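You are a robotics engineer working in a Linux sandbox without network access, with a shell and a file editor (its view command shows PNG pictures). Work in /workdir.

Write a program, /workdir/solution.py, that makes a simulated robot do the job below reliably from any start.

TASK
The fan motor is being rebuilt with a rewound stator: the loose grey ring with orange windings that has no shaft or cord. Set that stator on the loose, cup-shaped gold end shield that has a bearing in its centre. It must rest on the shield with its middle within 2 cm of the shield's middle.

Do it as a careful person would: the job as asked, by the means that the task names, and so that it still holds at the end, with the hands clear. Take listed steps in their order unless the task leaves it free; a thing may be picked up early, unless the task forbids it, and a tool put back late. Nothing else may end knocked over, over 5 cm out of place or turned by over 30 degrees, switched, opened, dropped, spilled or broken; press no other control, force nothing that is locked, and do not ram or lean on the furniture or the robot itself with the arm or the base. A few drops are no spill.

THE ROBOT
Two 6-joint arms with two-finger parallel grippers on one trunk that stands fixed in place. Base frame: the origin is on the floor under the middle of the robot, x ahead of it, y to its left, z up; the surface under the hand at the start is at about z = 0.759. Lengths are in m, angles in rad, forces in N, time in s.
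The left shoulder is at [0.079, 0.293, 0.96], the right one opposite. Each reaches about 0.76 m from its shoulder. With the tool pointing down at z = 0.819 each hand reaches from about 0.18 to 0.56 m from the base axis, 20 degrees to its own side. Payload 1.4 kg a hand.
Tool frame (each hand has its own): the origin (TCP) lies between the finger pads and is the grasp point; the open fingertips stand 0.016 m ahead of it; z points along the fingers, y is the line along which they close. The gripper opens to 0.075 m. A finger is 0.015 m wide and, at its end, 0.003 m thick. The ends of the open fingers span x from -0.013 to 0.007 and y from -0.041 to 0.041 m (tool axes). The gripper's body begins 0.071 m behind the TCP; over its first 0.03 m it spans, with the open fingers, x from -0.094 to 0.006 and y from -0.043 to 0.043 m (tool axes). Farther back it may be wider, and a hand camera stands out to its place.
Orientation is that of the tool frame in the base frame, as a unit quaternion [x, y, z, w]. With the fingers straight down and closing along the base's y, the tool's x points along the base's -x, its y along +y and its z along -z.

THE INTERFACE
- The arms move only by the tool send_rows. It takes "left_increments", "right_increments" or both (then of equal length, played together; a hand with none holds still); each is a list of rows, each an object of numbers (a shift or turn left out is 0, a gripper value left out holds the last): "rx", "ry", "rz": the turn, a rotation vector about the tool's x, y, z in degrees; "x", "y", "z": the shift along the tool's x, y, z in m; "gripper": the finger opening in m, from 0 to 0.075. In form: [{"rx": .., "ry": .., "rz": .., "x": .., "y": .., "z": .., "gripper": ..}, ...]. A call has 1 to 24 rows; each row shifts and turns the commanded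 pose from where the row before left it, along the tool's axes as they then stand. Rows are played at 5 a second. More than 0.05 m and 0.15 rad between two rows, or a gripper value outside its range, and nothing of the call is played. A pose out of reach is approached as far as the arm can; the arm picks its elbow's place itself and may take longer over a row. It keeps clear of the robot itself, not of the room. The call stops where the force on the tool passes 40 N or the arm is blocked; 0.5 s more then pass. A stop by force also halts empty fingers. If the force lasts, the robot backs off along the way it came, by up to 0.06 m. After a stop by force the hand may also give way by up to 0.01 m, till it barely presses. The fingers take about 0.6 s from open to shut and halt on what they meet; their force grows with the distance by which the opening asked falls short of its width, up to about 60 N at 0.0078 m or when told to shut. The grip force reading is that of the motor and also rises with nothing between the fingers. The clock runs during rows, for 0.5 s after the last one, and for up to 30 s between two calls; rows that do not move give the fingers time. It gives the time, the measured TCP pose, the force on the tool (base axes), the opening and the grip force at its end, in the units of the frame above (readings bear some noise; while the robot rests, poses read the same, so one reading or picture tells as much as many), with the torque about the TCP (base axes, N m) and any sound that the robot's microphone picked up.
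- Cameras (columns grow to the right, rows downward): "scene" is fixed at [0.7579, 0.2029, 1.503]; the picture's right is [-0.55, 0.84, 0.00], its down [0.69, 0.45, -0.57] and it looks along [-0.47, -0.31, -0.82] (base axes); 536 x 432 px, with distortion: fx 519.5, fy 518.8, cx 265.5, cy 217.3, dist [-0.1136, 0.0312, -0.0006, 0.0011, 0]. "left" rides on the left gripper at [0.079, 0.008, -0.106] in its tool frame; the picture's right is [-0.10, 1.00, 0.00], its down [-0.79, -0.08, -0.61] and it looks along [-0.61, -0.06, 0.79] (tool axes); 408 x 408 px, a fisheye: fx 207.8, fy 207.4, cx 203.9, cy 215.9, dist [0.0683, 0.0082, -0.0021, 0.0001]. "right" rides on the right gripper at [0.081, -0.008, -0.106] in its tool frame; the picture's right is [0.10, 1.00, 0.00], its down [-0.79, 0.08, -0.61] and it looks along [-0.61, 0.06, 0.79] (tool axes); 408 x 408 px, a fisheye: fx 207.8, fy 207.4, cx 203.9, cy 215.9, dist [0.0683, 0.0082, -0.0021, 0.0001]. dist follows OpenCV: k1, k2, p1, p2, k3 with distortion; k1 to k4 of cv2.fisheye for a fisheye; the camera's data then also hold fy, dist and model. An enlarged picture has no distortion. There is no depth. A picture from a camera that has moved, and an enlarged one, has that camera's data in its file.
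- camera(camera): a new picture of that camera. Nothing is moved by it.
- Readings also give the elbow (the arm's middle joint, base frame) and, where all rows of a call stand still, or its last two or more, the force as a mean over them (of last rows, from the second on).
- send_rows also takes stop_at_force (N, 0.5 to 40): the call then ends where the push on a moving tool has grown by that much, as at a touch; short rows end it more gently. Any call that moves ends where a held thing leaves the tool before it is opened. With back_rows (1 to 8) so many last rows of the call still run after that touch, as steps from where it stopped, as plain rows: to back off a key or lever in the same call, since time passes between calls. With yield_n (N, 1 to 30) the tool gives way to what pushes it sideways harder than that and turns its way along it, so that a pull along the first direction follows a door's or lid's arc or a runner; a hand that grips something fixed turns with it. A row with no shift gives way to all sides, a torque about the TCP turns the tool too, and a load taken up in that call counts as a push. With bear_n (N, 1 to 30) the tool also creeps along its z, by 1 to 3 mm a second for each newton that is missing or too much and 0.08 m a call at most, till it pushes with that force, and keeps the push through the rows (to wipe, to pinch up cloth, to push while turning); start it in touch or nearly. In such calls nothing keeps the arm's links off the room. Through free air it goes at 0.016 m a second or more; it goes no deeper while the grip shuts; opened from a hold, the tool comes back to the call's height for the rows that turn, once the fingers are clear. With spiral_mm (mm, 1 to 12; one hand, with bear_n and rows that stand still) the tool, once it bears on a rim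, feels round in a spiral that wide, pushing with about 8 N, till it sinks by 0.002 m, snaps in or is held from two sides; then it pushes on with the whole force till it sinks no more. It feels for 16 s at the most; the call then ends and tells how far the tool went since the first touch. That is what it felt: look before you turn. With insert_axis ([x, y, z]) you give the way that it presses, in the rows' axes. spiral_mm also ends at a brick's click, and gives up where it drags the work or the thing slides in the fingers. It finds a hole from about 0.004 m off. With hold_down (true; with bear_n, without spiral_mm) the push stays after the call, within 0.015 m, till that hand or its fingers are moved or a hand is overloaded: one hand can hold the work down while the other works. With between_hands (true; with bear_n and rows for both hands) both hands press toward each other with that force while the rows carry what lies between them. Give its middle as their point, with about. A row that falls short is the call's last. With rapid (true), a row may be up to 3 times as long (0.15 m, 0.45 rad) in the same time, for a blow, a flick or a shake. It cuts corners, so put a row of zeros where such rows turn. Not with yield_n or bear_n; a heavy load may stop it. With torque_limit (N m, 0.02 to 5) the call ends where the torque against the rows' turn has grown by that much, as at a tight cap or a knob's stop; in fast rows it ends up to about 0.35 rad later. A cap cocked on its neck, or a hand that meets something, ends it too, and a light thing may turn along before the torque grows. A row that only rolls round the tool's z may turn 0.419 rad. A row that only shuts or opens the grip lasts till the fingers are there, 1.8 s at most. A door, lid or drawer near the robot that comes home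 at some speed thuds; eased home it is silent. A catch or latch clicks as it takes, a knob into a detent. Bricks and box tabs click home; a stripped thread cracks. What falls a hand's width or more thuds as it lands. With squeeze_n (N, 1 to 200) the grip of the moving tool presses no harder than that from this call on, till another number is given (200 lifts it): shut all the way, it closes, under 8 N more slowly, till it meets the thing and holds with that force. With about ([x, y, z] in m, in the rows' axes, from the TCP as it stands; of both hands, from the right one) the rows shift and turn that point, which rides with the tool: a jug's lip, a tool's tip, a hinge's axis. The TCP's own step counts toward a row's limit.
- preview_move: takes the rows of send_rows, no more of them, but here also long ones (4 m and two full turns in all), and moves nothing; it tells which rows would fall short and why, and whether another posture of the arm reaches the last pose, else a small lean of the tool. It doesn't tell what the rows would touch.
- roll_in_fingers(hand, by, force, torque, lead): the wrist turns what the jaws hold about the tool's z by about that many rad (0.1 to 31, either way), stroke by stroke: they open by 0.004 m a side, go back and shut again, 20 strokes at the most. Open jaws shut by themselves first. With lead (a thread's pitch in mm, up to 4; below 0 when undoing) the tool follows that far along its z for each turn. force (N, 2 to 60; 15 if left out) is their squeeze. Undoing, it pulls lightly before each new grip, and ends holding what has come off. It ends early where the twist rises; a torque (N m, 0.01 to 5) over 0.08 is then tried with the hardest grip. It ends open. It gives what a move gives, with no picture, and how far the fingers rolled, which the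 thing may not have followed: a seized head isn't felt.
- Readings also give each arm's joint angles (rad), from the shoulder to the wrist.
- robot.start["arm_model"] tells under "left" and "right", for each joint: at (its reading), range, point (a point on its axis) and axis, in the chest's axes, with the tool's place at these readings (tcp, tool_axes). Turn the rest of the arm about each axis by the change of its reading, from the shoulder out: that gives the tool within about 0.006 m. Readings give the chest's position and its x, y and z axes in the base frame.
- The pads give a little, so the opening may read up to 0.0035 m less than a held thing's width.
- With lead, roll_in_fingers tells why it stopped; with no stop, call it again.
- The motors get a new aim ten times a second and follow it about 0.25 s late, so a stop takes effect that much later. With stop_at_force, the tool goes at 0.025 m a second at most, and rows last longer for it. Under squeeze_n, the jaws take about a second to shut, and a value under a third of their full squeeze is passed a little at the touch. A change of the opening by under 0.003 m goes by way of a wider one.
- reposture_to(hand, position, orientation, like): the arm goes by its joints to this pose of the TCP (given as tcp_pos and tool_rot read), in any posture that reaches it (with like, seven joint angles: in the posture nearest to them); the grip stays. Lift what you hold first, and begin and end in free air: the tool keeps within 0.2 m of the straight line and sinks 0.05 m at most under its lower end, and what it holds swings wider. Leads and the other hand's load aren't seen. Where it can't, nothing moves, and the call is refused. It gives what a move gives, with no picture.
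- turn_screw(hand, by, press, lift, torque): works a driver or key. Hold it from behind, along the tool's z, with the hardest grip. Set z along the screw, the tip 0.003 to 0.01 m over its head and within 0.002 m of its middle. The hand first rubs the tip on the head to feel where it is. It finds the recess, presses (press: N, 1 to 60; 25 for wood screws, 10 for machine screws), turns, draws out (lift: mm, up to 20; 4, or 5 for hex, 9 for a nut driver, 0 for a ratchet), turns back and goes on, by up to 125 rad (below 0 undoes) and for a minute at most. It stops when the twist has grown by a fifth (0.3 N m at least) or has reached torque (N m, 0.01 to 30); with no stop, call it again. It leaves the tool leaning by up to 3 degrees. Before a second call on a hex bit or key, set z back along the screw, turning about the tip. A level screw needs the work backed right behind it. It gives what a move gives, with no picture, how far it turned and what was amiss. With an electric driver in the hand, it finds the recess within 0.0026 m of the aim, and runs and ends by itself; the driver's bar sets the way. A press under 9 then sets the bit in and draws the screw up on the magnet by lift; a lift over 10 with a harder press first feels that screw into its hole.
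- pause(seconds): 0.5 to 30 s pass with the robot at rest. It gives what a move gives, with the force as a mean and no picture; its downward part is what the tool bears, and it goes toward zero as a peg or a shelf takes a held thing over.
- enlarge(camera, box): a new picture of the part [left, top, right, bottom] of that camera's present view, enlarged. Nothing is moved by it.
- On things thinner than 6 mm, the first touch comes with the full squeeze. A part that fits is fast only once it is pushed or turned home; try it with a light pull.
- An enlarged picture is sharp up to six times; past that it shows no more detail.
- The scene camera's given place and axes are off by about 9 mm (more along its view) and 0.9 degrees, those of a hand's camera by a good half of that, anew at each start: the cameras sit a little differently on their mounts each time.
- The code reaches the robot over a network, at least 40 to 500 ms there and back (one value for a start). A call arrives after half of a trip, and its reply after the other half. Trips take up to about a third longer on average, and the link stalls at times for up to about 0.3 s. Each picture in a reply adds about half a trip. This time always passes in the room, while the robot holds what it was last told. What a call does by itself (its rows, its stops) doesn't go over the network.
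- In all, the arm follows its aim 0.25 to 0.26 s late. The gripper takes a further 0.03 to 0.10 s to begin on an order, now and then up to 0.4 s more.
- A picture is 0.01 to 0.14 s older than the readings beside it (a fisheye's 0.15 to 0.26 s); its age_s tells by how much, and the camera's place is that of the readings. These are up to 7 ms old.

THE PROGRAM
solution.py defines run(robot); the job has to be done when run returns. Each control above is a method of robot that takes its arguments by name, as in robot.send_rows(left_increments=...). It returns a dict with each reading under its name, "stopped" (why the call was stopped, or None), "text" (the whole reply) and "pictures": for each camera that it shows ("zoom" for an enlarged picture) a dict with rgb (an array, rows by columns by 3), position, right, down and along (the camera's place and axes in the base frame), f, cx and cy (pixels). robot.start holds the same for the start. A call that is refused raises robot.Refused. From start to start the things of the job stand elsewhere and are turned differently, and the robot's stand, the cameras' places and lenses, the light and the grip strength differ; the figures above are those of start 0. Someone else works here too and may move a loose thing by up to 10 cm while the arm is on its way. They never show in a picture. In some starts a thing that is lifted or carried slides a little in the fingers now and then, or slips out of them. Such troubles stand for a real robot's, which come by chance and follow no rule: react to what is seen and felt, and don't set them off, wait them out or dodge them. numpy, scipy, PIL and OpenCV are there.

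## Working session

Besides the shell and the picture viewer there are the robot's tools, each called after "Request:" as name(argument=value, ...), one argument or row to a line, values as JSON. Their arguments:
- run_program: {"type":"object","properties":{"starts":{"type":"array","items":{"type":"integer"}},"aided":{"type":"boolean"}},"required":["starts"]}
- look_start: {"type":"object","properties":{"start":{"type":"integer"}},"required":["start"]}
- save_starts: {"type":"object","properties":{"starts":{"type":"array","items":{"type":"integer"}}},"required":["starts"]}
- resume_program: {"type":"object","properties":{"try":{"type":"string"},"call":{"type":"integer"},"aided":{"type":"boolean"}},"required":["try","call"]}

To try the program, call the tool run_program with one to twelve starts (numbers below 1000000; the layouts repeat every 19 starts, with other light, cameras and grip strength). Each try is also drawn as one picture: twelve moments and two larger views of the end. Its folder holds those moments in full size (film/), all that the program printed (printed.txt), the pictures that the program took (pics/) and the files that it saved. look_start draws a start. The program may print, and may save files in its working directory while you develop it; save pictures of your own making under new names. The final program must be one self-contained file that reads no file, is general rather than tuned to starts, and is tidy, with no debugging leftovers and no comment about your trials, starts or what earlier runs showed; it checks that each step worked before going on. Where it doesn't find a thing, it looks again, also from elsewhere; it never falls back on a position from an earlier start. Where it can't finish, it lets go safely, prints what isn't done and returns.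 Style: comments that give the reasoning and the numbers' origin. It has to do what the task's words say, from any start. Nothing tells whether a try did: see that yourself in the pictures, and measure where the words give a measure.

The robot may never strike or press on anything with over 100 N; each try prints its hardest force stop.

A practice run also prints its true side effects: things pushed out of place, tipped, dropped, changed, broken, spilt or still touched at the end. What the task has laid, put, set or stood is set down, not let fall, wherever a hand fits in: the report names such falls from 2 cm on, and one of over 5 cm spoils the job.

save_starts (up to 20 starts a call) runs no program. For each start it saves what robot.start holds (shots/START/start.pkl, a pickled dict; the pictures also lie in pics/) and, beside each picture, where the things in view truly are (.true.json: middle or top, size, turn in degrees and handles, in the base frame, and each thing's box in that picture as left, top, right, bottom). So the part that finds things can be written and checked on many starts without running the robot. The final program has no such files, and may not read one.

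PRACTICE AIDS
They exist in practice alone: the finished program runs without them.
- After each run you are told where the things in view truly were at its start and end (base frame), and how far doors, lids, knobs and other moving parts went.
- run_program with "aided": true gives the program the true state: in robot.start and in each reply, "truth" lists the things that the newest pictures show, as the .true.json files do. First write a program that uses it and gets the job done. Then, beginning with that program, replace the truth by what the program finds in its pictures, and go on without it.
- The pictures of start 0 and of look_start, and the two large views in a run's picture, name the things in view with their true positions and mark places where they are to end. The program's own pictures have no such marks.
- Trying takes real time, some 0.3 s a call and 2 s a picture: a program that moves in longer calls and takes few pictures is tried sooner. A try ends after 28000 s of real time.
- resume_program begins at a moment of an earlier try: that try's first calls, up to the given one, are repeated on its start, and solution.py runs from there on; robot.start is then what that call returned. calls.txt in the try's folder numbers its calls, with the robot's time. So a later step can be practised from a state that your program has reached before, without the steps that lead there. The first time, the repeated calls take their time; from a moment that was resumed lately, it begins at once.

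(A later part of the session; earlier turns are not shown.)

```bash
cd /workdir; sed -n 831,1300p solution.py
```

```text
    # ------------------------------------------------------------ Searching

    def genuine(self, view, part, score, pose):
        """Whether a fit is of the part itself, and not of clutter or of a part that is like it."""
        if part is SHIELD:  # Only it shows a bearing, whose races are half as bright again as the seal.
            return score > TRUSTED and upright(pose) and SHIELD.bearing_contrast(view, pose) > 0.2
        # The old motor's stator lies on its side. The loose one leans steeply only on the shield's edge.
        on_shield = self.shield and level_distance(pose.pos, self.shield.pos) < BESIDE
        return (score > (TRUSTED if upright(pose) or on_shield else SURE)
                and angle_between(pose.axis, UP) < (50 if on_shield else 30) * DEG
                and STATOR.redness(view, pose) > 0.2)  # Copper has 0.3 to 0.9, gold about 0.1.

    def search(self, part, cameras):
        """The part's pose from whichever of these cameras shows it, or None."""
        middle = MIDDLE + part.REST * UP
        likely = [(strength, camera, point) for camera in cameras
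                  for strength, point in spot(camera.whole(), part, middle, 0.7, 4)
                  if min(level_distance(point, arm.base) for arm in self.arms) < REACH]
        for _, camera, point in sorted(likely, key=lambda entry: -entry[0])[:5]:
            view = camera.zoom(point, 80 * MM)
            if view:
                score, pose = locate(view, part, Pose(np.eye(3), point), 30 * MM)
                if self.genuine(view, part, score, pose):
                    return view.at_height(pose, middle[2]) if upright(pose) else pose
        return None

    def cameras(self):
        return [self.scene] + [arm.camera for arm in self.arms if not arm.folded]

    def find(self, part):
        """Search with empty hands: as they stand, with them out of the way, then looking about."""
        pose = self.search(part, self.cameras())
        if pose:
            return pose
        for arm in self.arms:
            arm.fold()
        pose = self.search(part, [self.scene])
        if pose:
            return pose
        for arm in self.arms:
            arm.unfold()
            for yaw in (0, -50, 50):  # A hand's starting place is known to be free; it turns there.
                arm.move(Pose(tool_axes(yaw * DEG, 10 * DEG), arm.start.pos), 0.15)
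                pose = self.search(part, [arm.camera])
                if pose:
                    return pose
            arm.fold()
        raise Setback(f"the {part.name} is nowhere to be seen")

    # ------------------------------------------------------------ Choosing a posture

    def approaches(self, arm, point, lean, stations, margins, axis=UP):
        """The headings, each with its tool poses, at which the arm reaches and sees a place along an axis."""
        elbow, radius, room = margins
        place, found = np.r_[point[:2], self.bench], []
        ring = place + circle(radius, STATOR.REST, 12)[0]
        for aside in (0, -15, 15, -30, 30, -45, 45):
            yaw = np.arctan2(*(place - arm.base)[1::-1]) + aside * DEG
            poses = [Pose(swing(UP, axis) @ tool_axes(yaw, lean - tilt),
                          place + past * heading(yaw) + height * axis) for past, height, tilt in stations]
            if any(angle_between(pose.axis, -UP) > FLATTEST
                   or screened(STAND, ring, pose(arm.camera.mount.pos), 0.0).any() for pose in poses):
                continue
            if not all(arm.reaches(pose, elbow) for pose in poses):
                break  # Turning farther aside would only shorten the reach.
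            found.append((yaw, poses + [Pose(pose.rot, pose.pos - room * heading(yaw)) for pose in poses]))
        return found

    @staticmethod
    def first_clear(arm, approaches):
        return next((yaw for yaw, poses in approaches if arm.clears(poses)), None)

    def choose_posture(self):
        """Take the arm and the lean that serve both parts, or else the stator alone; False if none does."""
        stator, shield = self.stator.pos, self.shield.pos
        axis = UP if upright(self.stator) else self.stator.axis
        arms = sorted(self.arms, key=lambda arm: max(level_distance(p, arm.base) for p in (stator, shield)))
        # The arms place things up to 3 cm apart, so the one that has begun goes on if it can.
        groups = [[self.arm], arms] if self.arm else [arms]
        options = [(both, margins, lean, arm) for both in (True, False) for group in groups
                   for margins, lean, arm in product(MARGINS, LEANS, group)]
        for both, margins, lean, arm in sorted(options, key=lambda option: self.failed.count(option[2:])):
            places = [self.approaches(arm, stator, lean, TO_STAND, margins, axis)]
            if both and places[0]:
                places.append(self.approaches(arm, shield, lean, TO_ENTER, margins))
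            if all(places):
                next(other for other in self.arms if other is not arm).fold()
                arm.unfold()
                yaws = [self.first_clear(arm, place) for place in places]
                if None not in yaws:
                    self.arm, self.lean, self.yaw = arm, lean, yaws[0]
                    return True
        return False

    def heading_for(self, point, stations):
        """The working arm's heading for a place, at the lean that keeps the held stator level."""
        lean = np.arctan2(-self.grasp.axis[0], -self.grasp.axis[2])
        for margins in MARGINS:
            yaw = self.first_clear(self.arm, self.approaches(self.arm, point, lean, stations, margins))
            if yaw is not None:
                return yaw
        raise Setback(f"the {self.arm.hand} arm does not reach on with this grip")

    # ------------------------------------------------------------ Picking up

    def on_bench(self, stator):
        """Whether the stator stands upright and free of the shield; each is 72 mm across."""
        return level_distance(stator.pos, self.shield.pos) > 65 * MM and upright(stator)

    def pinch_pose(self, height):
        """The tool's pose at this height over the pinch, along the stator's own axis."""
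        rot = swing(UP, self.stator.axis) @ tool_axes(self.yaw, self.lean)
        return Pose(rot, self.stator((STATOR.COIL_Z + height) * UP) - rot @ PINCH)

    def see_stator(self, half, measure=track):
        """Measure the standing stator with the hand's camera; False if it is not where it was."""
        view = self.arm.camera.zoom(self.stator.pos, half)
        score, pose = measure(view, STATOR, self.stator) if view else (0.0, self.stator)
        if not self.genuine(view, STATOR, score, pose):
            return False
        self.stator = self.arm.level(pose) if self.on_bench(pose) else pose
        return True

    def hover(self):
        """Bring the open hand 10 cm over the stator, following it if it has been moved."""
        for _ in range(4):
            if not self.choose_posture():
                # The scene camera errs by up to 3 cm, so the hand looks from that much farther within reach.
                self.stator.pos[0] += 30 * MM * np.sign(MIDDLE[0] - self.stator.pos[0])
                if not self.choose_posture():
                    raise Setback("the stator is out of reach")
            over = self.stator.pos
            self.arm.move(self.pinch_pose(0.10), 0.15)
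            self.arm.calibrate()
            if not self.see_stator(95 * MM, partial(locate, radius=70 * MM)):
                self.stator = self.find(STATOR)
            elif level_distance(self.stator.pos, over) < 15 * MM and self.arm.calibrated:
                return
        raise Setback("the hand's camera does not make out the stator and the fingers")

    def line_up(self, height, tolerance):
        """Bring the open hand to this height over the pinch, within mm ahead, to the side and up."""
        for _ in range(5):
            self.arm.move(self.pinch_pose(height), 0.05, within=2 * MM)
            if not self.see_stator(62 * MM):
                raise Setback("the stator is no longer under the hand")
            axes = swing(UP, self.stator.axis) @ turn(UP * self.yaw)
            miss = (self.arm.tool.pos - self.pinch_pose(height).pos) @ axes / MM
            if (abs(miss) < tolerance).all():
                return
            if height < STATOR.REST and abs(miss[1]) > 6:
                raise Setback("the stator is not between the fingers")
        raise Setback("the hand does not settle at the stator")

    def pick_up(self):
        self.hover()
        arm = self.arm
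        # The open fingers clear the winding by 5 mm a side: line up 3 cm over it, then go down.
        self.line_up(30 * MM, [4, 2.5, 6])
        for height in (0.5 * MM, 3 * MM):
            self.line_up(height, [3, 3.5, 1.7])
            stator = arm.tool.inverse() * self.stator
            arm.grip(0.0)
            if arm.opening < HELD[1]:
                break
            arm.grip(Arm.OPEN)  # The very tips have caught the stack, which is 73 mm wide.
        self.grasp = stator
        if self.on_bench(self.stator) or self.source is None:
            self.source = self.foot
            self.bench = self.source[2]
        self.see_held()
        self.aloft = True
        self.lift()
        self.see_held()

    # ------------------------------------------------------------ Carrying

    @property
    def foot(self):
        return (self.arm.tool * self.grasp)(STATOR.FOOT)

    def feel_held(self):
        if not HELD[0] < self.arm.opening < HELD[1]:
            raise Setback("the stator is not in the fingers")

    def see_held(self, point=None, half=65 * MM):
        """Measure the stator in the fingers, where it may have slid; gives the view."""
        self.feel_held()
        arm = self.arm
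        view = arm.camera.zoom((arm.tool * self.grasp).pos if point is None else point, half)
        score, pose = track(view, STATOR, arm.tool * self.grasp) if view else (0.0, None)
        self.feel_held()
        if score < TRUSTED:
            raise Setback("the stator cannot be made out in the fingers")
        self.grasp = arm.tool.inverse() * pose
        # The pads cover some 12 mm of the winding; half of that off, a fresh grip is safer.
        slid = np.linalg.norm(self.grasp(STATOR.COIL_Z * UP) - PINCH)
        if slid > 6 * MM or angle_between(self.grasp.axis, tool_axes(0, self.lean)[2]) > 15 * DEG:
            raise Setback("the stator has slid in the fingers")
        view.screens.append((STATOR, pose))
        return view

    def bring(self, foot, speed, tilt=0.0, **options):
        """Move the held stator's foot to a point, level or with its far side tilted down."""
        rot = tool_axes(self.yaw, self.lean)
        rot = swing(rot @ self.grasp.axis, UP * np.cos(tilt) + heading(self.yaw) * np.sin(tilt)) @ rot
        self.arm.move(Pose(rot, foot - rot @ self.grasp(STATOR.FOOT)), speed, **options)

    def lift(self):
        """Raise the foot straight up to the height for carrying, unless it is there already."""
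        rise = self.bench + CARRY - self.foot[2]
        if rise > 2 * MM:
            self.arm.move(self.arm.tool.raised(rise), 0.04, within=4 * MM, load=1.0)

    def carry(self, point, stations, look=True):
        """Take the stator to the first of these stations, by short legs, so that a slip shows early."""
        self.lift()
        legs = int(level_distance(self.foot, point) / 0.15) + 1
        for place in np.linspace(self.foot, point, legs + 1)[1:-1]:
            out = (place - self.arm.base) * [1, 1, 0]
            place += unit(out) * max(0.0, NEAREST - np.linalg.norm(out))
            self.yaw = self.heading_for(place, TO_PASS)
            self.bring(np.r_[place[:2], self.bench + CARRY], 0.1, within=6 * MM)
            if look:
                self.see_held()
        self.yaw = self.heading_for(point, stations)
        self.bring(np.r_[point[:2], self.bench + CARRY] + stations[0][0] * heading(self.yaw), 0.1, within=6 * MM)

    def reach_shield(self):
        """Hold the stator just past the shield and measure that whole, following it if it has been moved."""
        for aside in (0, 0, 1, -1, 0):
            # Where it is not seen, the stator may hide it; so the next looks are from either side.
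            aim = self.shield.pos
            self.carry(aim + aside * 60 * MM * heading(self.yaw + np.pi / 2), TO_ENTER)
            view = self.see_held(aim + 15 * MM * heading(self.yaw), 85 * MM)
            score, pose = locate(view, SHIELD, self.shield, 40 * MM)
            if score > TRUSTED and upright(pose):
                self.shield = self.arm.level(pose)
                self.bench = self.shield.pos[2] - SHIELD.REST
                if not aside and level_distance(self.shield.pos, aim) < 25 * MM:
                    return
            else:
                self.shield = self.search(SHIELD, self.cameras()) or self.shield
        raise Setback("the hand's camera does not make out the end shield")

    # ------------------------------------------------------------ Setting down

    def step_to(self, offset, speed=0.015, tilt=TILT):
        """Bring the foot to an offset from the middle of the cup's mouth, and see where it has got to.

        Both are in mm: ahead, to the left, up. With the two parts in one picture, that is good to
        1 mm. A mere sliver of the shield does not tell its height, so that is held to the 2 mm by
        which the arm's readings wander; if even less shows, it is taken to be where it was last seen.
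        """
        axes = turn(UP * self.yaw)
        self.bring(self.shield.pos + axes @ offset * MM, speed, tilt)
        view = self.see_held(self.shield.pos + 15 * MM * UP, 70 * MM)
        score, pose = follow(view, SHIELD, self.shield, 2 * MM)
        if score > SURE:
            self.shield = pose
        elif 0 < score < ABSENT and offset[2] >= 0:  # It has been taken away while the stator was above it.
            self.untouched = None
            raise Miss
        return (self.foot - self.shield.pos) @ axes / MM

    def dip(self):
        """Hang the tilted winding's far side into the mouth, 5 mm short of its middle; gives the offset.

        There it has room to spare. The arm ends each step up to 4 mm too high or low, hence the repeats.
        """
        x, y, z = self.step_to([-5, 0, 15], 0.05)
        for _ in range(5):
            if abs(y) > 1.5 or abs(x + 5) > 4:
                x, y, z = self.step_to([np.clip(x, -7, -3), 0, max(z, 11)])
        x, y, z = self.step_to([-5, 0, 0], 0.02)
        for _ in range(4):
            if z > 2 or abs(y) > 1.3:
                x, y, z = self.step_to([min(x, -4), 0, z - 4 * (z > 2)])
        return x, y, z

    def enter(self):
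        """Let the lower winding into the cup until it is past the rim all round; gives the offset.

        It has under 1 mm of play, less than the arm can aim. But once it dips in and is pushed ahead,
        the round wall centres it, if it is no more than 2 mm off to the side. At -5 its near side
        comes down to the rim. Pressed on from there it would wedge, so it is levelled first.
        """
        self.untouched = self.untouched or self.shield
        x, y, z = self.dip()
        if z > 3 or abs(y) > 2.2:
            raise Miss
        x, y, z = self.step_to([5, -0.5 * y, -5.5], 0.012)
        for _ in range(3):
            if x > 4 or abs(y) > 2:  # Not centred: it rides on the rim, and would drag the shield along.
                raise Miss
            if x < -1 or (z > -4 and self.arm.push < TOUCH):
                x, y, z = self.step_to([x + 3, 0, min(z, -5.5)], 0.012)
        return self.step_to([x + 1, y, z - 1], tilt=0.0)

    def sink(self, x, y, z):
        """Go down from this offset until something bears the stator; gives the offset and the mm of press."""
        press = 0.0
        for _ in range(8):
            before, goal = z, max(z - 6, SEATED - 3)
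            x, y, z = self.step_to([x, y, goal], tilt=0.0)
            stalled = z > before - 1.5
            press = press * stalled + z - goal
            # 9 mm are more than the arm trails in free air.
            if stalled and (z < HOME or press > 9 or self.arm.push > FIRM):
                break
        return x, y, z, press

    def lower(self, x, y, z):
        """Let the level stator down from this offset into its seat.

        Where the winding rubs the wall it can catch, 5 mm short, and pressing on would only shove
        the shield. So it backs off the far wall on its way; if caught, it rises and tries another side.
        """
        x, y, z, press = self.sink(x - 2.5, y, z)
        for ahead, left in ((-4, 0), (0, 3), (0, -3)):
            if HOME <= z < DEEP:
                x, y, z = self.step_to([x, y, z + press + 4], tilt=0.0)
                x, y, z, press = self.sink(*self.step_to([x + ahead, y + left, z], tilt=0.0))
        if z > DEEP or np.hypot(x, y) > 5:
            raise Miss

    def slide_back(self):
        """If misses have shoved the shield by half of the 5 cm allowed, draw it back with the seated stator."""
        if level_distance(self.shield.pos, self.untouched.pos) > 25 * MM:
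            self.shield = Pose(self.shield.rot, np.r_[self.untouched.pos[:2], self.shield.pos[2]])
            self.lower(*self.step_to([0, 0, HOME], tilt=0.0))

    def set_on_shield(self):
        for _ in range(5):
            self.reach_shield()
            try:
                self.lower(*self.enter())
                self.slide_back()
            except Miss:
                continue
            except Setback as setback:  # Let down level over the cup, it may well find its seat; check() tells.
                print(f"Setback: {setback}.")
                self.put_aside()
            return self.release()
        raise Setback("the winding does not go into the cup")

    def put_aside(self):
        """Set the held stator down right here, unless that is on the shield's edge, where it would topple."""
        if 15 * MM < level_distance(self.foot, self.shield.pos) < BESIDE:
            away = unit((self.source - self.shield.pos) * [1, 1, 0])
            for place in (self.shield.pos + BESIDE * away, self.source):
                with suppress(Setback):
                    self.feel_held()
                    self.carry(place, TO_STAND, look=False)
                    break
        self.set_down()

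    def set_down(self):
        """Lower the stator by steps until the tool is pushed up or stays well behind: then something bears it."""
        with suppress(Setback):
            self.feel_held()
            self.bring(self.foot, 0.015)  # Level it first: tilted, it could wedge in the cup.
        arm, top = self.arm, self.arm.tool.pos[2]
        for depth in np.arange(0, 120, 5) * MM:
            if arm.push > FIRM or arm.tool.pos[2] - (top - depth) > 14 * MM or arm.opening < HELD[0] / 2:
                return
            arm.move(arm.tool.raised(-5 * MM), 0.03)

    def release(self):
        """Open the hand without a jerk and lift it straight off the winding."""
        arm = self.arm
        if self.grasp:
            self.stator, self.grasp, self.aloft = arm.tool * self.grasp, None, False
        arm.relax()
        arm.grip(Arm.OPEN)
        if arm.tool.pos[2] < self.bench + 0.12:
            arm.move(Pose(arm.tool.rot, arm.tool.pos + 30 * MM * self.stator.axis), 0.03)
            arm.move(arm.tool.raised(60 * MM), 0.08)

    # ------------------------------------------------------------ The whole

    def check(self):
        """With the hand clear, measure the stator once more; gives how far it is off centre.

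        From up here it hides the shield, which is taken from the last picture before letting go.
        """
        view = self.arm.camera.zoom(self.stator.pos, 75 * MM)
        score, stator = track(view, STATOR, self.stator) if view else (0.0, None)
        if score < TRUSTED:
            raise Setback("the stator is not where it was let go")
        # Seated, its middle is 7 mm over the mouth, good to 3 mm and 1 degree; on the rim it is 23 mm.
        # With one side caught on the cup's wall it tilts by 4 degrees.
        x, y, z = stator.pos - self.shield.pos
        if np.hypot(x, y) > 8 * MM or abs(z - STATOR.STACK) > 6 * MM or angle_between(stator.axis, UP) > 2.5 * DEG:
            raise Setback("the stator does not lie flat in the end shield")
        return np.hypot(x, y)

    def attempt(self):
        self.stator = self.find(STATOR)
        # A shield that the stator lies on is hidden; it is measured again once that is lifted.
        if not self.shield or self.on_bench(self.stator):
            self.shield = self.find(SHIELD)
        self.pick_up()
        self.set_on_shield()
        return self.check()

    def recover(self):
        """Leave the hand empty, open and clear, letting nothing fall."""
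        if self.arm and not self.arm.folded:
            if self.aloft:
                with suppress(Setback):
                    self.put_aside()
            else:
                self.failed.append((self.lean, self.arm))
            self.release()


def run(robot):
    job, trouble = Job(robot), None
    for round_ in range(ROUNDS + 1):
        try:
            if trouble:
                job.recover()
            if round_ < ROUNDS:
                print(f"Done: the stator rests in the end shield, {job.attempt() / MM:.0f} mm off its middle.")
                return
        except (Setback, robot.Refused) as setback:
            trouble = setback
            print(f"Setback: {trouble}.")
    print(f"Not done: the stator is not seated on the end shield, as {trouble}.")
```

Request:
run_program(
  starts=[300,301,302,303,304,305,306,307,308,309,310,311],
  aided=false,
)

```text
start 300: the program ran to its end; ended at 92 s after 84 calls; force stops 0; side effects: none; picture: runs/043_start300/film.png
truly, at the start (base frame, m): rewound stator middle [0.561, -0.097, 0.782], turned 175.0 degrees; front end shield middle [0.439, -0.056, 0.771], turned 83.0 degrees; long self-tapping screw middle [0.58, 0.169, 0.763], turned -109.0 degrees; motor screw middle [0.617, 0.188, 0.763], turned 138.0 degrees
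truly, at the end (base frame, m): rewound stator middle [0.442, -0.053, 0.79], turned -175.0 degrees; front end shield middle [0.442, -0.054, 0.771], turned 81.0 degrees; long self-tapping screw middle [0.58, 0.169, 0.763], turned -109.0 degrees; plain yoke clamp middle [0.629, 0.175, 0.763], turned 67.0 degrees; motor screw middle [0.617, 0.188, 0.763], turned 138.0 degrees; fibre spacer middle [0.697, 0.251, 0.761], turned -70.0 degrees; left front guard clip middle [0.464, 0.453, 0.838], turned to 90.0 degrees (shut 0.0, open 90.0)
truly, parts that move: left front guard clip turns from 0 (shut) to 90 (open) degrees: 90 at the start, 90 to 90 on the way, 90 at the end; meter switch turns from 0 (shut) to 90 (open) degrees: 0 at the start, 0 to 0 on the way, 0 at the end
Done: the stator rests in the end shield, 1 mm off its middle.

start 301: the program ran to its end; ended at 142 s after 131 calls; force stops 0; side effects: none; picture: runs/043_start301/film.png
truly, at the start (base frame, m): rewound stator middle [0.483, -0.083, 0.782], turned 155.0 degrees; front end shield middle [0.38, 0.218, 0.771], turned -130.0 degrees; worn bearing middle [0.555, 0.402, 0.763], turned -45.0 degrees; left front guard clip middle [0.499, 0.488, 0.838], turned to 90.0 degrees (shut 0.0, open 90.0); plain yoke clamp middle [0.664, 0.21, 0.763], turned 67.0 degrees; motor cover middle [0.585, 0.495, 0.865], turned 42.0 degrees; motor cowl middle [0.633, 0.499, 0.815], turned -50.0 degrees
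truly, at the end (base frame, m): rewound stator middle [0.385, 0.217, 0.79], turned -177.0 degrees; front end shield middle [0.384, 0.217, 0.771], turned -131.0 degrees; worn bearing middle [0.555, 0.402, 0.763], turned -45.0 degrees; left front guard clip middle [0.499, 0.488, 0.838], turned to 90.0 degrees (shut 0.0, open 90.0); plain yoke clamp middle [0.664, 0.21, 0.763], turned 67.0 degrees; motor cover middle [0.585, 0.495, 0.865], turned 42.0 degrees; motor cowl middle [0.633, 0.499, 0.815], turned -50.0 degrees; right front guard clip middle [0.695, 0.443, 0.815], turned to 90.0 degrees (shut 0.0, open 90.0); rear fan guard middle [0.621, 0.565, 0.835], turned -44.0 degrees; fan yoke middle [0.622, 0.562, 0.817], turned -7.0 degrees; fan propeller middle [0.699, 0.553, 0.841], turned 17.0 degrees
truly, parts that move: left front guard clip turns from 0 (shut) to 90 (open) degrees: 90 at the start, 90 to 90 on the way, 90 at the end; right front guard clip turns from 0 (shut) to 90 (open) degrees: 90 at the start, 90 to 90 on the way, 90 at the end
Setback: the stator has slid in the fingers.
Setback: the stator does not lie flat in the end shield.
Setback: the stator has slid in the fingers.
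Done: the stator rests in the end shield, 4 mm off its middle.

start 302: the program ran to its end; ended at 91 s after 67 calls; force stops 0; side effects: none; picture: runs/043_start302/film.png
truly, at the start (base frame, m): rewound stator middle [0.619, -0.123, 0.782], turned 120.0 degrees; front end shield middle [0.359, 0.016, 0.771], turned 76.0 degrees; long self-tapping screw middle [0.58, 0.169, 0.763], turned -109.0 degrees; motor screw middle [0.617, 0.188, 0.763], turned 138.0 degrees; plain yoke clamp middle [0.629, 0.175, 0.763], turned 67.0 degrees; worn bearing middle [0.52, 0.367, 0.763], turned -45.0 degrees; left front guard clip middle [0.464, 0.453, 0.838], turned to 90.0 degrees (shut 0.0, open 90.0); motor cover middle [0.55, 0.46, 0.865], turned 42.0 degrees
truly, at the end (base frame, m): rewound stator middle [0.363, 0.019, 0.79], turned 150.0 degrees; front end shield middle [0.362, 0.018, 0.771], turned 75.0 degrees; long self-tapping screw middle [0.58, 0.169, 0.763], turned -109.0 degrees; motor screw middle [0.617, 0.188, 0.763], turned 138.0 degrees; plain yoke clamp middle [0.629, 0.175, 0.763], turned 67.0 degrees; left front guard clip middle [0.464, 0.453, 0.838], turned to 90.0 degrees (shut 0.0, open 90.0); worn bearing middle [0.52, 0.367, 0.763], turned -45.0 degrees
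truly, parts that move: left front guard clip turns from 0 (shut) to 90 (open) degrees: 90 at the start, 90 to 90 on the way, 90 at the end; meter switch turns from 0 (shut) to 90 (open) degrees: 0 at the start, 0 to 0 on the way, 0 at the end
Done: the stator rests in the end shield, 1 mm off its middle.

start 303: the program ran to its end; ended at 73 s after 69 calls; force stops 0; side effects: none; picture: runs/043_start303/film.png
truly, at the start (base frame, m): rewound stator middle [0.547, -0.032, 0.782], turned 139.0 degrees; front end shield middle [0.447, 0.065, 0.771], turned 24.0 degrees; plain yoke clamp middle [0.664, 0.21, 0.763], turned 67.0 degrees; left front guard clip middle [0.499, 0.488, 0.838], turned to 90.0 degrees (shut 0.0, open 90.0)
truly, at the end (base frame, m): rewound stator middle [0.45, 0.066, 0.79], turned 148.0 degrees; front end shield middle [0.45, 0.066, 0.771], turned 24.0 degrees; long self-tapping screw middle [0.615, 0.204, 0.763], turned -109.0 degrees; plain yoke clamp middle [0.664, 0.21, 0.763], turned 67.0 degrees; left front guard clip middle [0.499, 0.488, 0.838], turned to 90.0 degrees (shut 0.0, open 90.0)
truly, parts that move: left front guard clip turns from 0 (shut) to 90 (open) degrees: 90 at the start, 90 to 90 on the way, 90 at the end; rotor shaft turns from 0 (shut) to 360 (open) degrees: 0 at the start, 0 to 0 on the way, 0 at the end
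Done: the stator rests in the end shield, 1 mm off its middle.

start 304: the program ran to its end; ended at 93 s after 70 calls; force stops 0; side effects: none; picture: runs/043_start304/film.png
truly, at the start (base frame, m): rewound stator middle [0.558, -0.098, 0.782], turned 14.0 degrees; front end shield middle [0.45, 0.059, 0.771], turned 144.0 degrees; long self-tapping screw middle [0.579, 0.169, 0.763], turned -109.0 degrees; worn bearing middle [0.519, 0.367, 0.763], turned -45.0 degrees; left front guard clip middle [0.464, 0.453, 0.838], turned to 90.0 degrees (shut 0.0, open 90.0); motor screw middle [0.616, 0.189, 0.763], turned 138.0 degrees; plain yoke clamp middle [0.629, 0.175, 0.763], turned 67.0 degrees; motor cover middle [0.55, 0.46, 0.865], turned 42.0 degrees; motor cowl middle [0.597, 0.464, 0.815], turned -50.0 degrees; rear fan guard middle [0.586, 0.529, 0.835], turned -44.0 degrees; fan yoke middle [0.586, 0.527, 0.817], turned -6.0 degrees
truly, at the end (base frame, m): rewound stator middle [0.454, 0.061, 0.79], turned 31.0 degrees; front end shield middle [0.453, 0.06, 0.771], turned 142.0 degrees; long self-tapping screw middle [0.579, 0.169, 0.763], turned -109.0 degrees; motor screw middle [0.616, 0.189, 0.763], turned 138.0 degrees; plain yoke clamp middle [0.629, 0.175, 0.763], turned 67.0 degrees; worn bearing middle [0.519, 0.367, 0.763], turned -45.0 degrees; lead ends middle [0.8, 0.139, 0.761], turned -45.0 degrees; left front guard clip middle [0.464, 0.453, 0.838], turned to 90.0 degrees (shut 0.0, open 90.0); green motor lead middle [0.792, 0.221, 0.768]; cross-head screwdriver middle [0.832, 0.165, 0.771], turned 88.0 degrees; steel-bushed yoke clamp middle [0.838, 0.056, 0.763], turned 5.0 degrees; motor cover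 middle [0.55, 0.46, 0.865], turned 42.0 degrees; rear end shield middle [0.769, 0.328, 0.797], turned -46.0 degrees; wound stator middle [0.79, 0.305, 0.797], turned -46.0 degrees; rotor shaft middle [0.793, 0.303, 0.797], turned to 0.0 degrees (shut 0.0, open 360.0); motor cowl middle [0.597, 0.464, 0.815], turned -50.0 degrees
truly, parts that move: left front guard clip turns from 0 (shut) to 90 (open) degrees: 90 at the start, 90 to 90 on the way, 90 at the end; meter switch turns from 0 (shut) to 90 (open) degrees: 0 at the start, 0 to 0 on the way, 0 at the end; rotor shaft turns from 0 (shut) to 360 (open) degrees: 0 at the start, 0 to 0 on the way, 0 at the end; right front guard clip turns from 0 (shut) to 90 (open) degrees: 90 at the start, 90 to 90 on the way, 90 at the end
Done: the stator rests in the end shield, 1 mm off its middle.

start 305: the program ran to its end; ended at 74 s after 74 calls; force stops 0; side effects: none; picture: runs/043_start305/film.png
truly, at the start (base frame, m): rewound stator middle [0.268, -0.387, 0.782], turned 124.0 degrees; front end shield middle [0.309, -0.171, 0.771], turned -149.0 degrees; cross-head screwdriver middle [0.705, -0.422, 0.771], turned 43.0 degrees
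truly, at the end (base frame, m): rewound stator middle [0.312, -0.168, 0.79], turned 175.0 degrees; front end shield middle [0.313, -0.168, 0.771], turned -148.0 degrees; plain yoke clamp middle [0.568, -0.271, 0.763], turned 22.0 degrees; motor cover middle [0.714, -0.014, 0.865], turned -3.0 degrees
Done: the stator rests in the end shield, 1 mm off its middle.

start 306: the program ran to its end; ended at 84 s after 70 calls; force stops 0; side effects: none; picture: runs/043_start306/film.png
truly, at the start (base frame, m): rewound stator middle [0.625, -0.107, 0.782], turned 2.0 degrees; front end shield middle [0.359, 0.123, 0.771], turned -68.0 degrees; left front guard clip middle [0.499, 0.488, 0.838], turned to 90.0 degrees (shut 0.0, open 90.0); worn bearing middle [0.555, 0.402, 0.763], turned -45.0 degrees; plain yoke clamp middle [0.664, 0.211, 0.763], turned 67.0 degrees; motor cover middle [0.585, 0.495, 0.865], turned 42.0 degrees; motor cowl middle [0.633, 0.5, 0.815], turned -50.0 degrees
truly, at the end (base frame, m): rewound stator middle [0.361, 0.127, 0.79], turned 36.0 degrees; front end shield middle [0.361, 0.125, 0.771], turned -69.0 degrees; long self-tapping screw middle [0.615, 0.204, 0.763], turned -109.0 degrees; motor screw middle [0.652, 0.224, 0.763], turned 138.0 degrees; plain yoke clamp middle [0.664, 0.211, 0.763], turned 67.0 degrees; worn bearing middle [0.555, 0.402, 0.763], turned -45.0 degrees; left front guard clip middle [0.499, 0.488, 0.838], turned to 90.0 degrees (shut 0.0, open 90.0); fibre spacer middle [0.732, 0.286, 0.761], turned -70.0 degrees; motor cover middle [0.585, 0.495, 0.865], turned 42.0 degrees
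truly, parts that move: left front guard clip turns from 0 (shut) to 90 (open) degrees: 90 at the start, 90 to 90 on the way, 90 at the end; meter switch turns from 0 (shut) to 90 (open) degrees: 0 at the start, 0 to 0 on the way, 0 at the end; right front guard clip turns from 0 (shut) to 90 (open) degrees: 90 at the start, 90 to 90 on the way, 90 at the end
Done: the stator rests in the end shield, 1 mm off its middle.

start 307: the program ran to its end; ended at 76 s after 76 calls; force stops 0; side effects: none; picture: runs/043_start307/film.png
truly, at the start (base frame, m): rewound stator middle [0.532, -0.202, 0.782], turned 99.0 degrees; front end shield middle [0.369, 0.151, 0.771], turned 75.0 degrees; long self-tapping screw middle [0.58, 0.169, 0.763], turned -109.0 degrees; left front guard clip middle [0.464, 0.453, 0.838], turned to 90.0 degrees (shut 0.0, open 90.0); worn bearing middle [0.52, 0.367, 0.763], turned -45.0 degrees; plain yoke clamp middle [0.629, 0.175, 0.763], turned 67.0 degrees
truly, at the end (base frame, m): rewound stator middle [0.372, 0.153, 0.79], turned 143.0 degrees; front end shield middle [0.371, 0.153, 0.771], turned 74.0 degrees; long self-tapping screw middle [0.58, 0.169, 0.763], turned -109.0 degrees; motor screw middle [0.617, 0.188, 0.763], turned 138.0 degrees; plain yoke clamp middle [0.629, 0.175, 0.763], turned 67.0 degrees; worn bearing middle [0.52, 0.367, 0.763], turned -45.0 degrees; left front guard clip middle [0.464, 0.453, 0.838], turned to 90.0 degrees (shut 0.0, open 90.0); motor cover middle [0.55, 0.46, 0.865], turned 42.0 degrees; fibre spacer middle [0.697, 0.251, 0.761], turned -70.0 degrees; motor cowl middle [0.597, 0.464, 0.815], turned -50.0 degrees; rear fan guard middle [0.586,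 0.529, 0.835], turned -44.0 degrees; green motor lead middle [0.792, 0.221, 0.768]
truly, parts that move: left front guard clip turns from 0 (shut) to 90 (open) degrees: 90 at the start, 90 to 90 on the way, 90 at the end; meter switch turns from 0 (shut) to 90 (open) degrees: 0 at the start, 0 to 0 on the way, 0 at the end; right front guard clip turns from 0 (shut) to 90 (open) degrees: 90 at the start, 90 to 90 on the way, 90 at the end
Done: the stator rests in the end shield, 1 mm off its middle.

start 308: the program ran to its end; ended at 93 s after 125 calls; force stops 0; side effects: none; picture: runs/043_start308/film.png
truly, at the start (base frame, m): rewound stator middle [0.274, -0.399, 0.782], turned 143.0 degrees; front end shield middle [0.248, -0.113, 0.771], turned 42.0 degrees; long self-tapping screw middle [0.529, -0.241, 0.763], turned -154.0 degrees; plain yoke clamp middle [0.568, -0.271, 0.763], turned 22.0 degrees; motor screw middle [0.569, -0.253, 0.763], turned 93.0 degrees; worn bearing middle [0.627, -0.058, 0.763], turned -90.0 degrees; cross-head screwdriver middle [0.705, -0.422, 0.771], turned 43.0 degrees; green motor lead middle [0.716, -0.354, 0.768]
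truly, at the end (base frame, m): rewound stator middle [0.25, -0.11, 0.79], turned -149.0 degrees; front end shield middle [0.25, -0.11, 0.771], turned 44.0 degrees; long self-tapping screw middle [0.529, -0.241, 0.763], turned -154.0 degrees; motor screw middle [0.569, -0.253, 0.763], turned 93.0 degrees; plain yoke clamp middle [0.568, -0.271, 0.763], turned 22.0 degrees; worn bearing middle [0.627, -0.058, 0.763], turned -90.0 degrees; left front guard clip middle [0.648, 0.042, 0.838], turned to 90.0 degrees (shut 0.0, open 90.0)
truly, parts that move: meter switch turns from 0 (shut) to 90 (open) degrees: 0 at the start, 0 to 0 on the way, 0 at the end; left front guard clip turns from 0 (shut) to 90 (open) degrees: 90 at the start, 90 to 90 on the way, 90 at the end
Done: the stator rests in the end shield, 1 mm off its middle.

start 309: the program ran to its end; ended at 82 s after 74 calls; force stops 0; side effects: none; picture: runs/043_start309/film.png
truly, at the start (base frame, m): rewound stator middle [0.272, -0.358, 0.782], turned 74.0 degrees; front end shield middle [0.282, -0.109, 0.771], turned -175.0 degrees; plain yoke clamp middle [0.568, -0.271, 0.763], turned 22.0 degrees; motor screw middle [0.569, -0.253, 0.763], turned 93.0 degrees; left front guard clip middle [0.648, 0.042, 0.838], turned to 90.0 degrees (shut 0.0, open 90.0); worn bearing middle [0.627, -0.058, 0.763], turned -90.0 degrees
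truly, at the end (base frame, m): rewound stator middle [0.283, -0.108, 0.79], turned 131.0 degrees; front end shield middle [0.283, -0.108, 0.771], turned -176.0 degrees; long self-tapping screw middle [0.529, -0.24, 0.763], turned -154.0 degrees; motor screw middle [0.569, -0.253, 0.763], turned 93.0 degrees; plain yoke clamp middle [0.568, -0.271, 0.763], turned 22.0 degrees; worn bearing middle [0.627, -0.058, 0.763], turned -90.0 degrees; left front guard clip middle [0.648, 0.042, 0.838], turned to 90.0 degrees (shut 0.0, open 90.0)
truly, parts that move: left front guard clip turns from 0 (shut) to 90 (open) degrees: 90 at the start, 90 to 90 on the way, 90 at the end; right front guard clip turns from 0 (shut) to 90 (open) degrees: 90 at the start, 90 to 90 on the way, 90 at the end
Done: the stator rests in the end shield, 1 mm off its middle.

start 310: the program ran to its end; ended at 82 s after 69 calls; force stops 0; side effects: none; picture: runs/043_start310/film.png
truly, at the start (base frame, m): rewound stator middle [0.374, -0.421, 0.782], turned -112.0 degrees; front end shield middle [0.27, -0.202, 0.771], turned 132.0 degrees; long self-tapping screw middle [0.529, -0.24, 0.763], turned -154.0 degrees; steel-bushed yoke clamp middle [0.632, -0.504, 0.763], turned -40.0 degrees; plain yoke clamp middle [0.568, -0.271, 0.763], turned 22.0 degrees; motor screw middle [0.569, -0.253, 0.763], turned 93.0 degrees; meter switch middle [0.516, -0.76, 0.782], turned to 0.0 degrees (shut 0.0, open 90.0); cross-head screwdriver middle [0.705, -0.422, 0.771], turned 43.0 degrees; left front guard clip middle [0.648, 0.042, 0.838], turned to 90.0 degrees (shut 0.0, open 90.0)
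truly, at the end (base frame, m): rewound stator middle [0.273, -0.201, 0.79], turned -61.0 degrees; front end shield middle [0.273, -0.201, 0.771], turned 134.0 degrees; long self-tapping screw middle [0.529, -0.24, 0.763], turned -154.0 degrees; motor screw middle [0.569, -0.253, 0.763], turned 93.0 degrees; plain yoke clamp middle [0.568, -0.271, 0.763], turned 22.0 degrees
truly, parts that move: meter switch turns from 0 (shut) to 90 (open) degrees: 0 at the start, 0 to 0 on the way, 0 at the end; left front guard clip turns from 0 (shut) to 90 (open) degrees: 90 at the start, 90 to 90 on the way, 90 at the end; rotor shaft turns from 0 (shut) to 360 (open) degrees: 0 at the start, 0 to 0 on the way, 0 at the end
Done: the stator rests in the end shield, 1 mm off its middle.

start 311: the program ran to its end; ended at 101 s after 96 calls; force stops 0; side effects: none; picture: runs/043_start311/film.png
truly, at the start (base frame, m): rewound stator middle [0.215, -0.377, 0.782], turned 171.0 degrees; front end shield middle [0.259, -0.176, 0.771], turned -155.0 degrees; plain yoke clamp middle [0.568, -0.271, 0.763], turned 22.0 degrees
truly, at the end (base frame, m): rewound stator middle [0.262, -0.172, 0.79], turned -134.0 degrees; front end shield middle [0.263, -0.173, 0.771], turned -152.0 degrees; plain yoke clamp middle [0.568, -0.271, 0.763], turned 22.0 degrees
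Done: the stator rests in the end shield, 2 mm off its middle.
```

View /workdir/runs/043_start301/film.png

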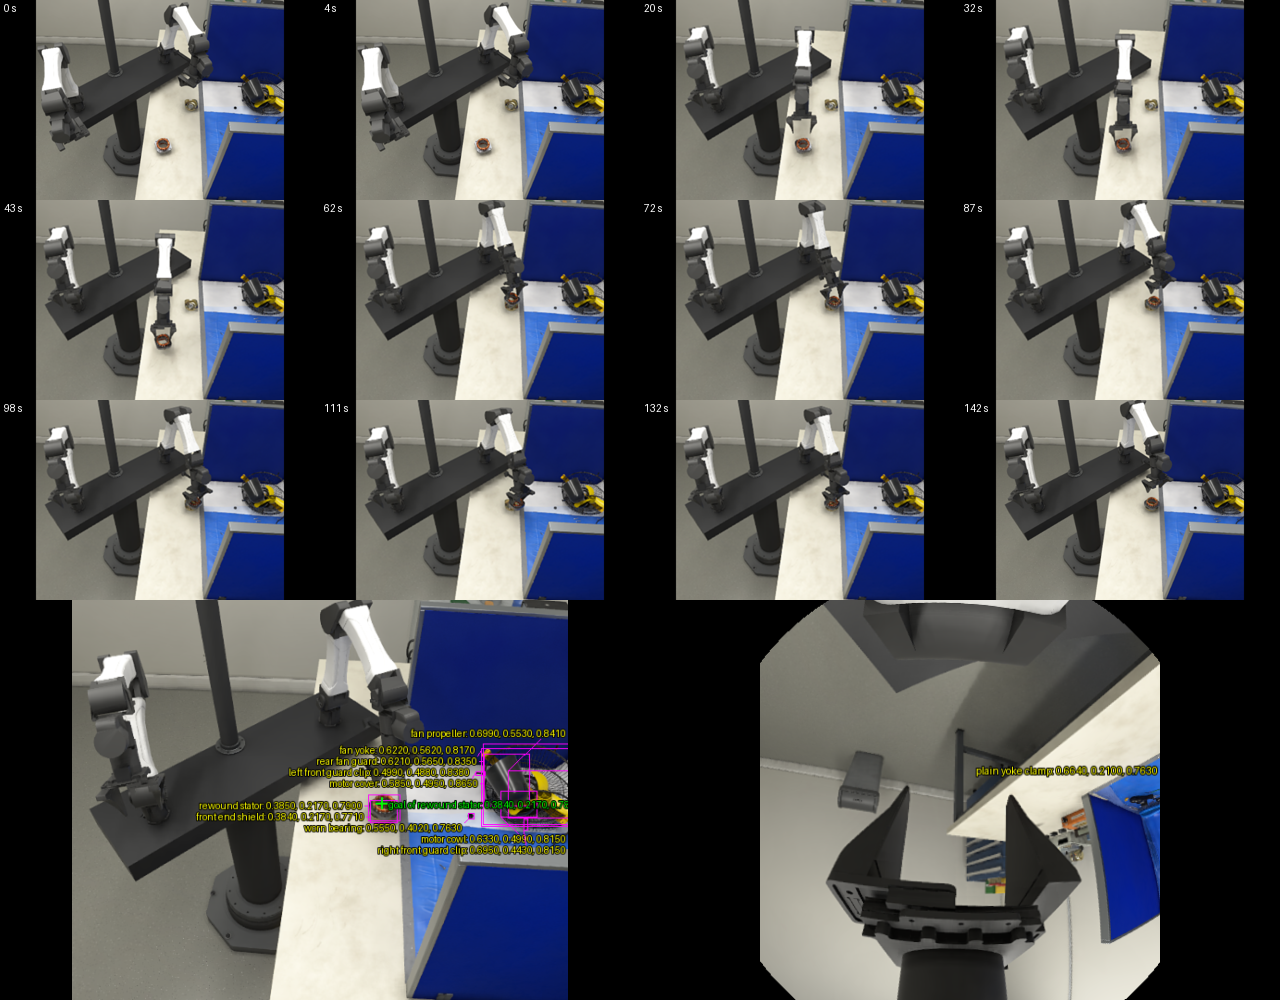

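```bash
cd /workdir; cat runs/043_start301/calls.txt | cut -c1-170 | head -140; ls runs/043_start301 runs/043_start301/pics | head -80
```

```text
1 0.1 s camera
2 0.7 s camera
3 1.1 s camera
4 2.6 s pause
5 2.8 s enlarge
6 3.5 s camera
7 4.2 s camera
8 4.9 s camera
9 6.5 s pause
10 6.7 s enlarge
11 9.6 s reposture_to
12 9.8 s preview_move
13 9.9 s preview_move
14 13.6 s send_rows
15 14.8 s pause
16 14.9 s enlarge
17 16.3 s pause
18 16.4 s enlarge
19 17.7 s preview_move
20 17.8 s preview_move
21 19.1 s send_rows
22 20.3 s pause
23 20.4 s enlarge
24 21.8 s pause
25 22.0 s enlarge
26 25.8 s send_rows
27 26.9 s send_rows
28 28.1 s pause
29 28.2 s enlarge
30 29.6 s send_rows
31 30.7 s send_rows
32 31.9 s pause
33 32.0 s enlarge
34 34.2 s send_rows
35 35.2 s send_rows
36 36.3 s send_rows
37 37.5 s pause
38 37.7 s enlarge
39 39.2 s send_rows
40 40.3 s pause
41 40.5 s enlarge
42 43.2 s send_rows
43 44.4 s pause
44 44.5 s enlarge
45 45.0 s preview_move
46 47.4 s send_rows
47 48.6 s pause
48 48.8 s enlarge
49 49.2 s preview_move
50 51.7 s send_rows
51 52.9 s pause
52 53.0 s enlarge
53 53.6 s preview_move
54 55.9 s send_rows
55 57.0 s pause
56 57.2 s enlarge
57 60.4 s send_rows
58 61.5 s pause
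59 61.7 s enlarge
60 63.2 s send_rows
61 64.3 s send_rows
62 65.5 s send_rows
63 66.6 s send_rows
64 67.6 s send_rows
65 68.7 s send_rows
66 69.8 s send_rows
67 71.1 s send_rows
68 72.3 s send_rows
69 74.8 s send_rows
70 76.9 s send_rows
71 78.1 s pause
72 78.2 s enlarge
73 79.7 s send_rows
74 80.8 s send_rows
75 81.0 s camera
76 81.4 s camera
77 81.9 s enlarge
78 82.9 s preview_move
79 83.1 s preview_move
80 85.4 s send_rows
81 86.5 s pause
82 86.7 s enlarge
83 88.0 s pause
84 88.2 s enlarge
85 91.3 s send_rows
86 92.5 s pause
87 92.6 s enlarge
88 93.9 s send_rows
89 95.0 s send_rows
90 96.1 s pause
91 96.3 s enlarge
92 98.4 s send_rows
93 99.5 s pause
94 99.7 s enlarge
95 101.0 s send_rows
96 102.1 s pause
97 102.3 s enlarge
98 104.0 s send_rows
99 105.2 s pause
100 105.3 s enlarge
101 107.6 s send_rows
102 108.8 s pause
103 109.0 s enlarge
104 109.4 s preview_move
105 110.7 s send_rows
106 111.9 s pause
107 112.0 s enlarge
108 115.1 s send_rows
109 116.3 s pause
110 116.4 s enlarge
111 118.8 s send_rows
112 120.0 s pause
113 120.1 s enlarge
114 121.7 s send_rows
115 122.9 s pause
116 123.0 s enlarge
117 125.7 s send_rows
118 126.8 s pause
119 127.0 s enlarge
120 128.6 s send_rows
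121 129.8 s pause
122 130.0 s enlarge
123 131.2 s send_rows
124 132.3 s send_rows
125 133.4 s send_rows
126 134.7 s send_rows
127 136.0 s send_rows
128 138.4 s send_rows
129 140.5 s send_rows
130 141.7 s pause
131 141.9 s enlarge
runs/043_start301:
calls.txt
film
film.png
pics
printed.txt
solution.py

runs/043_start301/pics:
000_left.json
000_left.png
000_right.json
000_right.png
000_scene.json
000_scene.png
001_scene.json
001_scene.png
002_right.json
002_right.png
003_left.json
003_left.png
005_zoom.json
005_zoom.png
006_scene.json
006_scene.png
007_right.json
007_right.png
008_left.json
008_left.png
010_zoom.json
010_zoom.png
018_zoom.json
018_zoom.png
020_zoom.json
020_zoom.png
026_zoom.json
026_zoom.png
028_zoom.json
028_zoom.png
033_zoom.json
033_zoom.png
038_zoom.json
038_zoom.png
044_zoom.json
044_zoom.png
047_zoom.json
047_zoom.png
051_zoom.json
051_zoom.png
056_zoom.json
056_zoom.png
060_zoom.json
060_zoom.png
065_zoom.json
065_zoom.png
069_zoom.json
069_zoom.png
085_zoom.json
085_zoom.png
088_scene.json
088_scene.png
089_left.json
089_left.png
090_zoom.json
090_zoom.png
096_zoom.json
096_zoom.png
098_zoom.json
098_zoom.png
102_zoom.json
102_zoom.png
106_zoom.json
106_zoom.png
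110_zoom.json
110_zoom.png
113_zoom.json
113_zoom.png
117_zoom.json
117_zoom.png
120_zoom.json
```

```bash
cd /workdir; ls runs/043_start301/pics | grep zoom.png | tr '\n' ' '; cat dev/show.py; python3 - <<'E'
from PIL import Image, ImageDraw
import glob
fs=sorted(glob.glob('runs/043_start301/pics/*_zoom.png'))
fs=[f for f in fs if int(f.split('/')[-1][:3])>=60]
n=len(fs);c=5;s=300
im=Image.new('RGB',(c*s,((n+c-1)//c)*s))
for i,f in enumerate(fs):
    a=Image.open(f).convert('RGB').resize((s,s));ImageDraw.Draw(a).text((4,4),f.split('/')[-1][:3],fill=(255,255,0))
    im.paste(a,((i%c)*s,(i//c)*s))
im.save('dev/a.png')
E
```

```text
005_zoom.png 010_zoom.png 018_zoom.png 020_zoom.png 026_zoom.png 028_zoom.png 033_zoom.png 038_zoom.png 044_zoom.png 047_zoom.png 051_zoom.png 056_zoom.png 060_zoom.png 065_zoom.png 069_zoom.png 085_zoom.png 090_zoom.png 096_zoom.png 098_zoom.png 102_zoom.png 106_zoom.png 110_zoom.png 113_zoom.png 117_zoom.png 120_zoom.png 125_zoom.png 128_zoom.png 132_zoom.png 135_zoom.png 139_zoom.png 142_zoom.png 153_zoom.png from u import *
# show.py size cols run:idx,idx ...
sz=int(sys.argv[1]); ims=[]
for a in sys.argv[3:]:
    r,ids=a.split(':'); F=pickle.load(open('/workdir/runs/%s/fits.pkl'%r,'rb'))
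    ims+=[draw(view_of(F[int(i)]),[(part_of(F[int(i)]),Pose(*F[int(i)]['pose']))],'%s #%s %.2f'%(r[9:],i,F[int(i)]['score']),sz) for i in ids.split(',')]
sheet(ims,int(sys.argv[2]))
```

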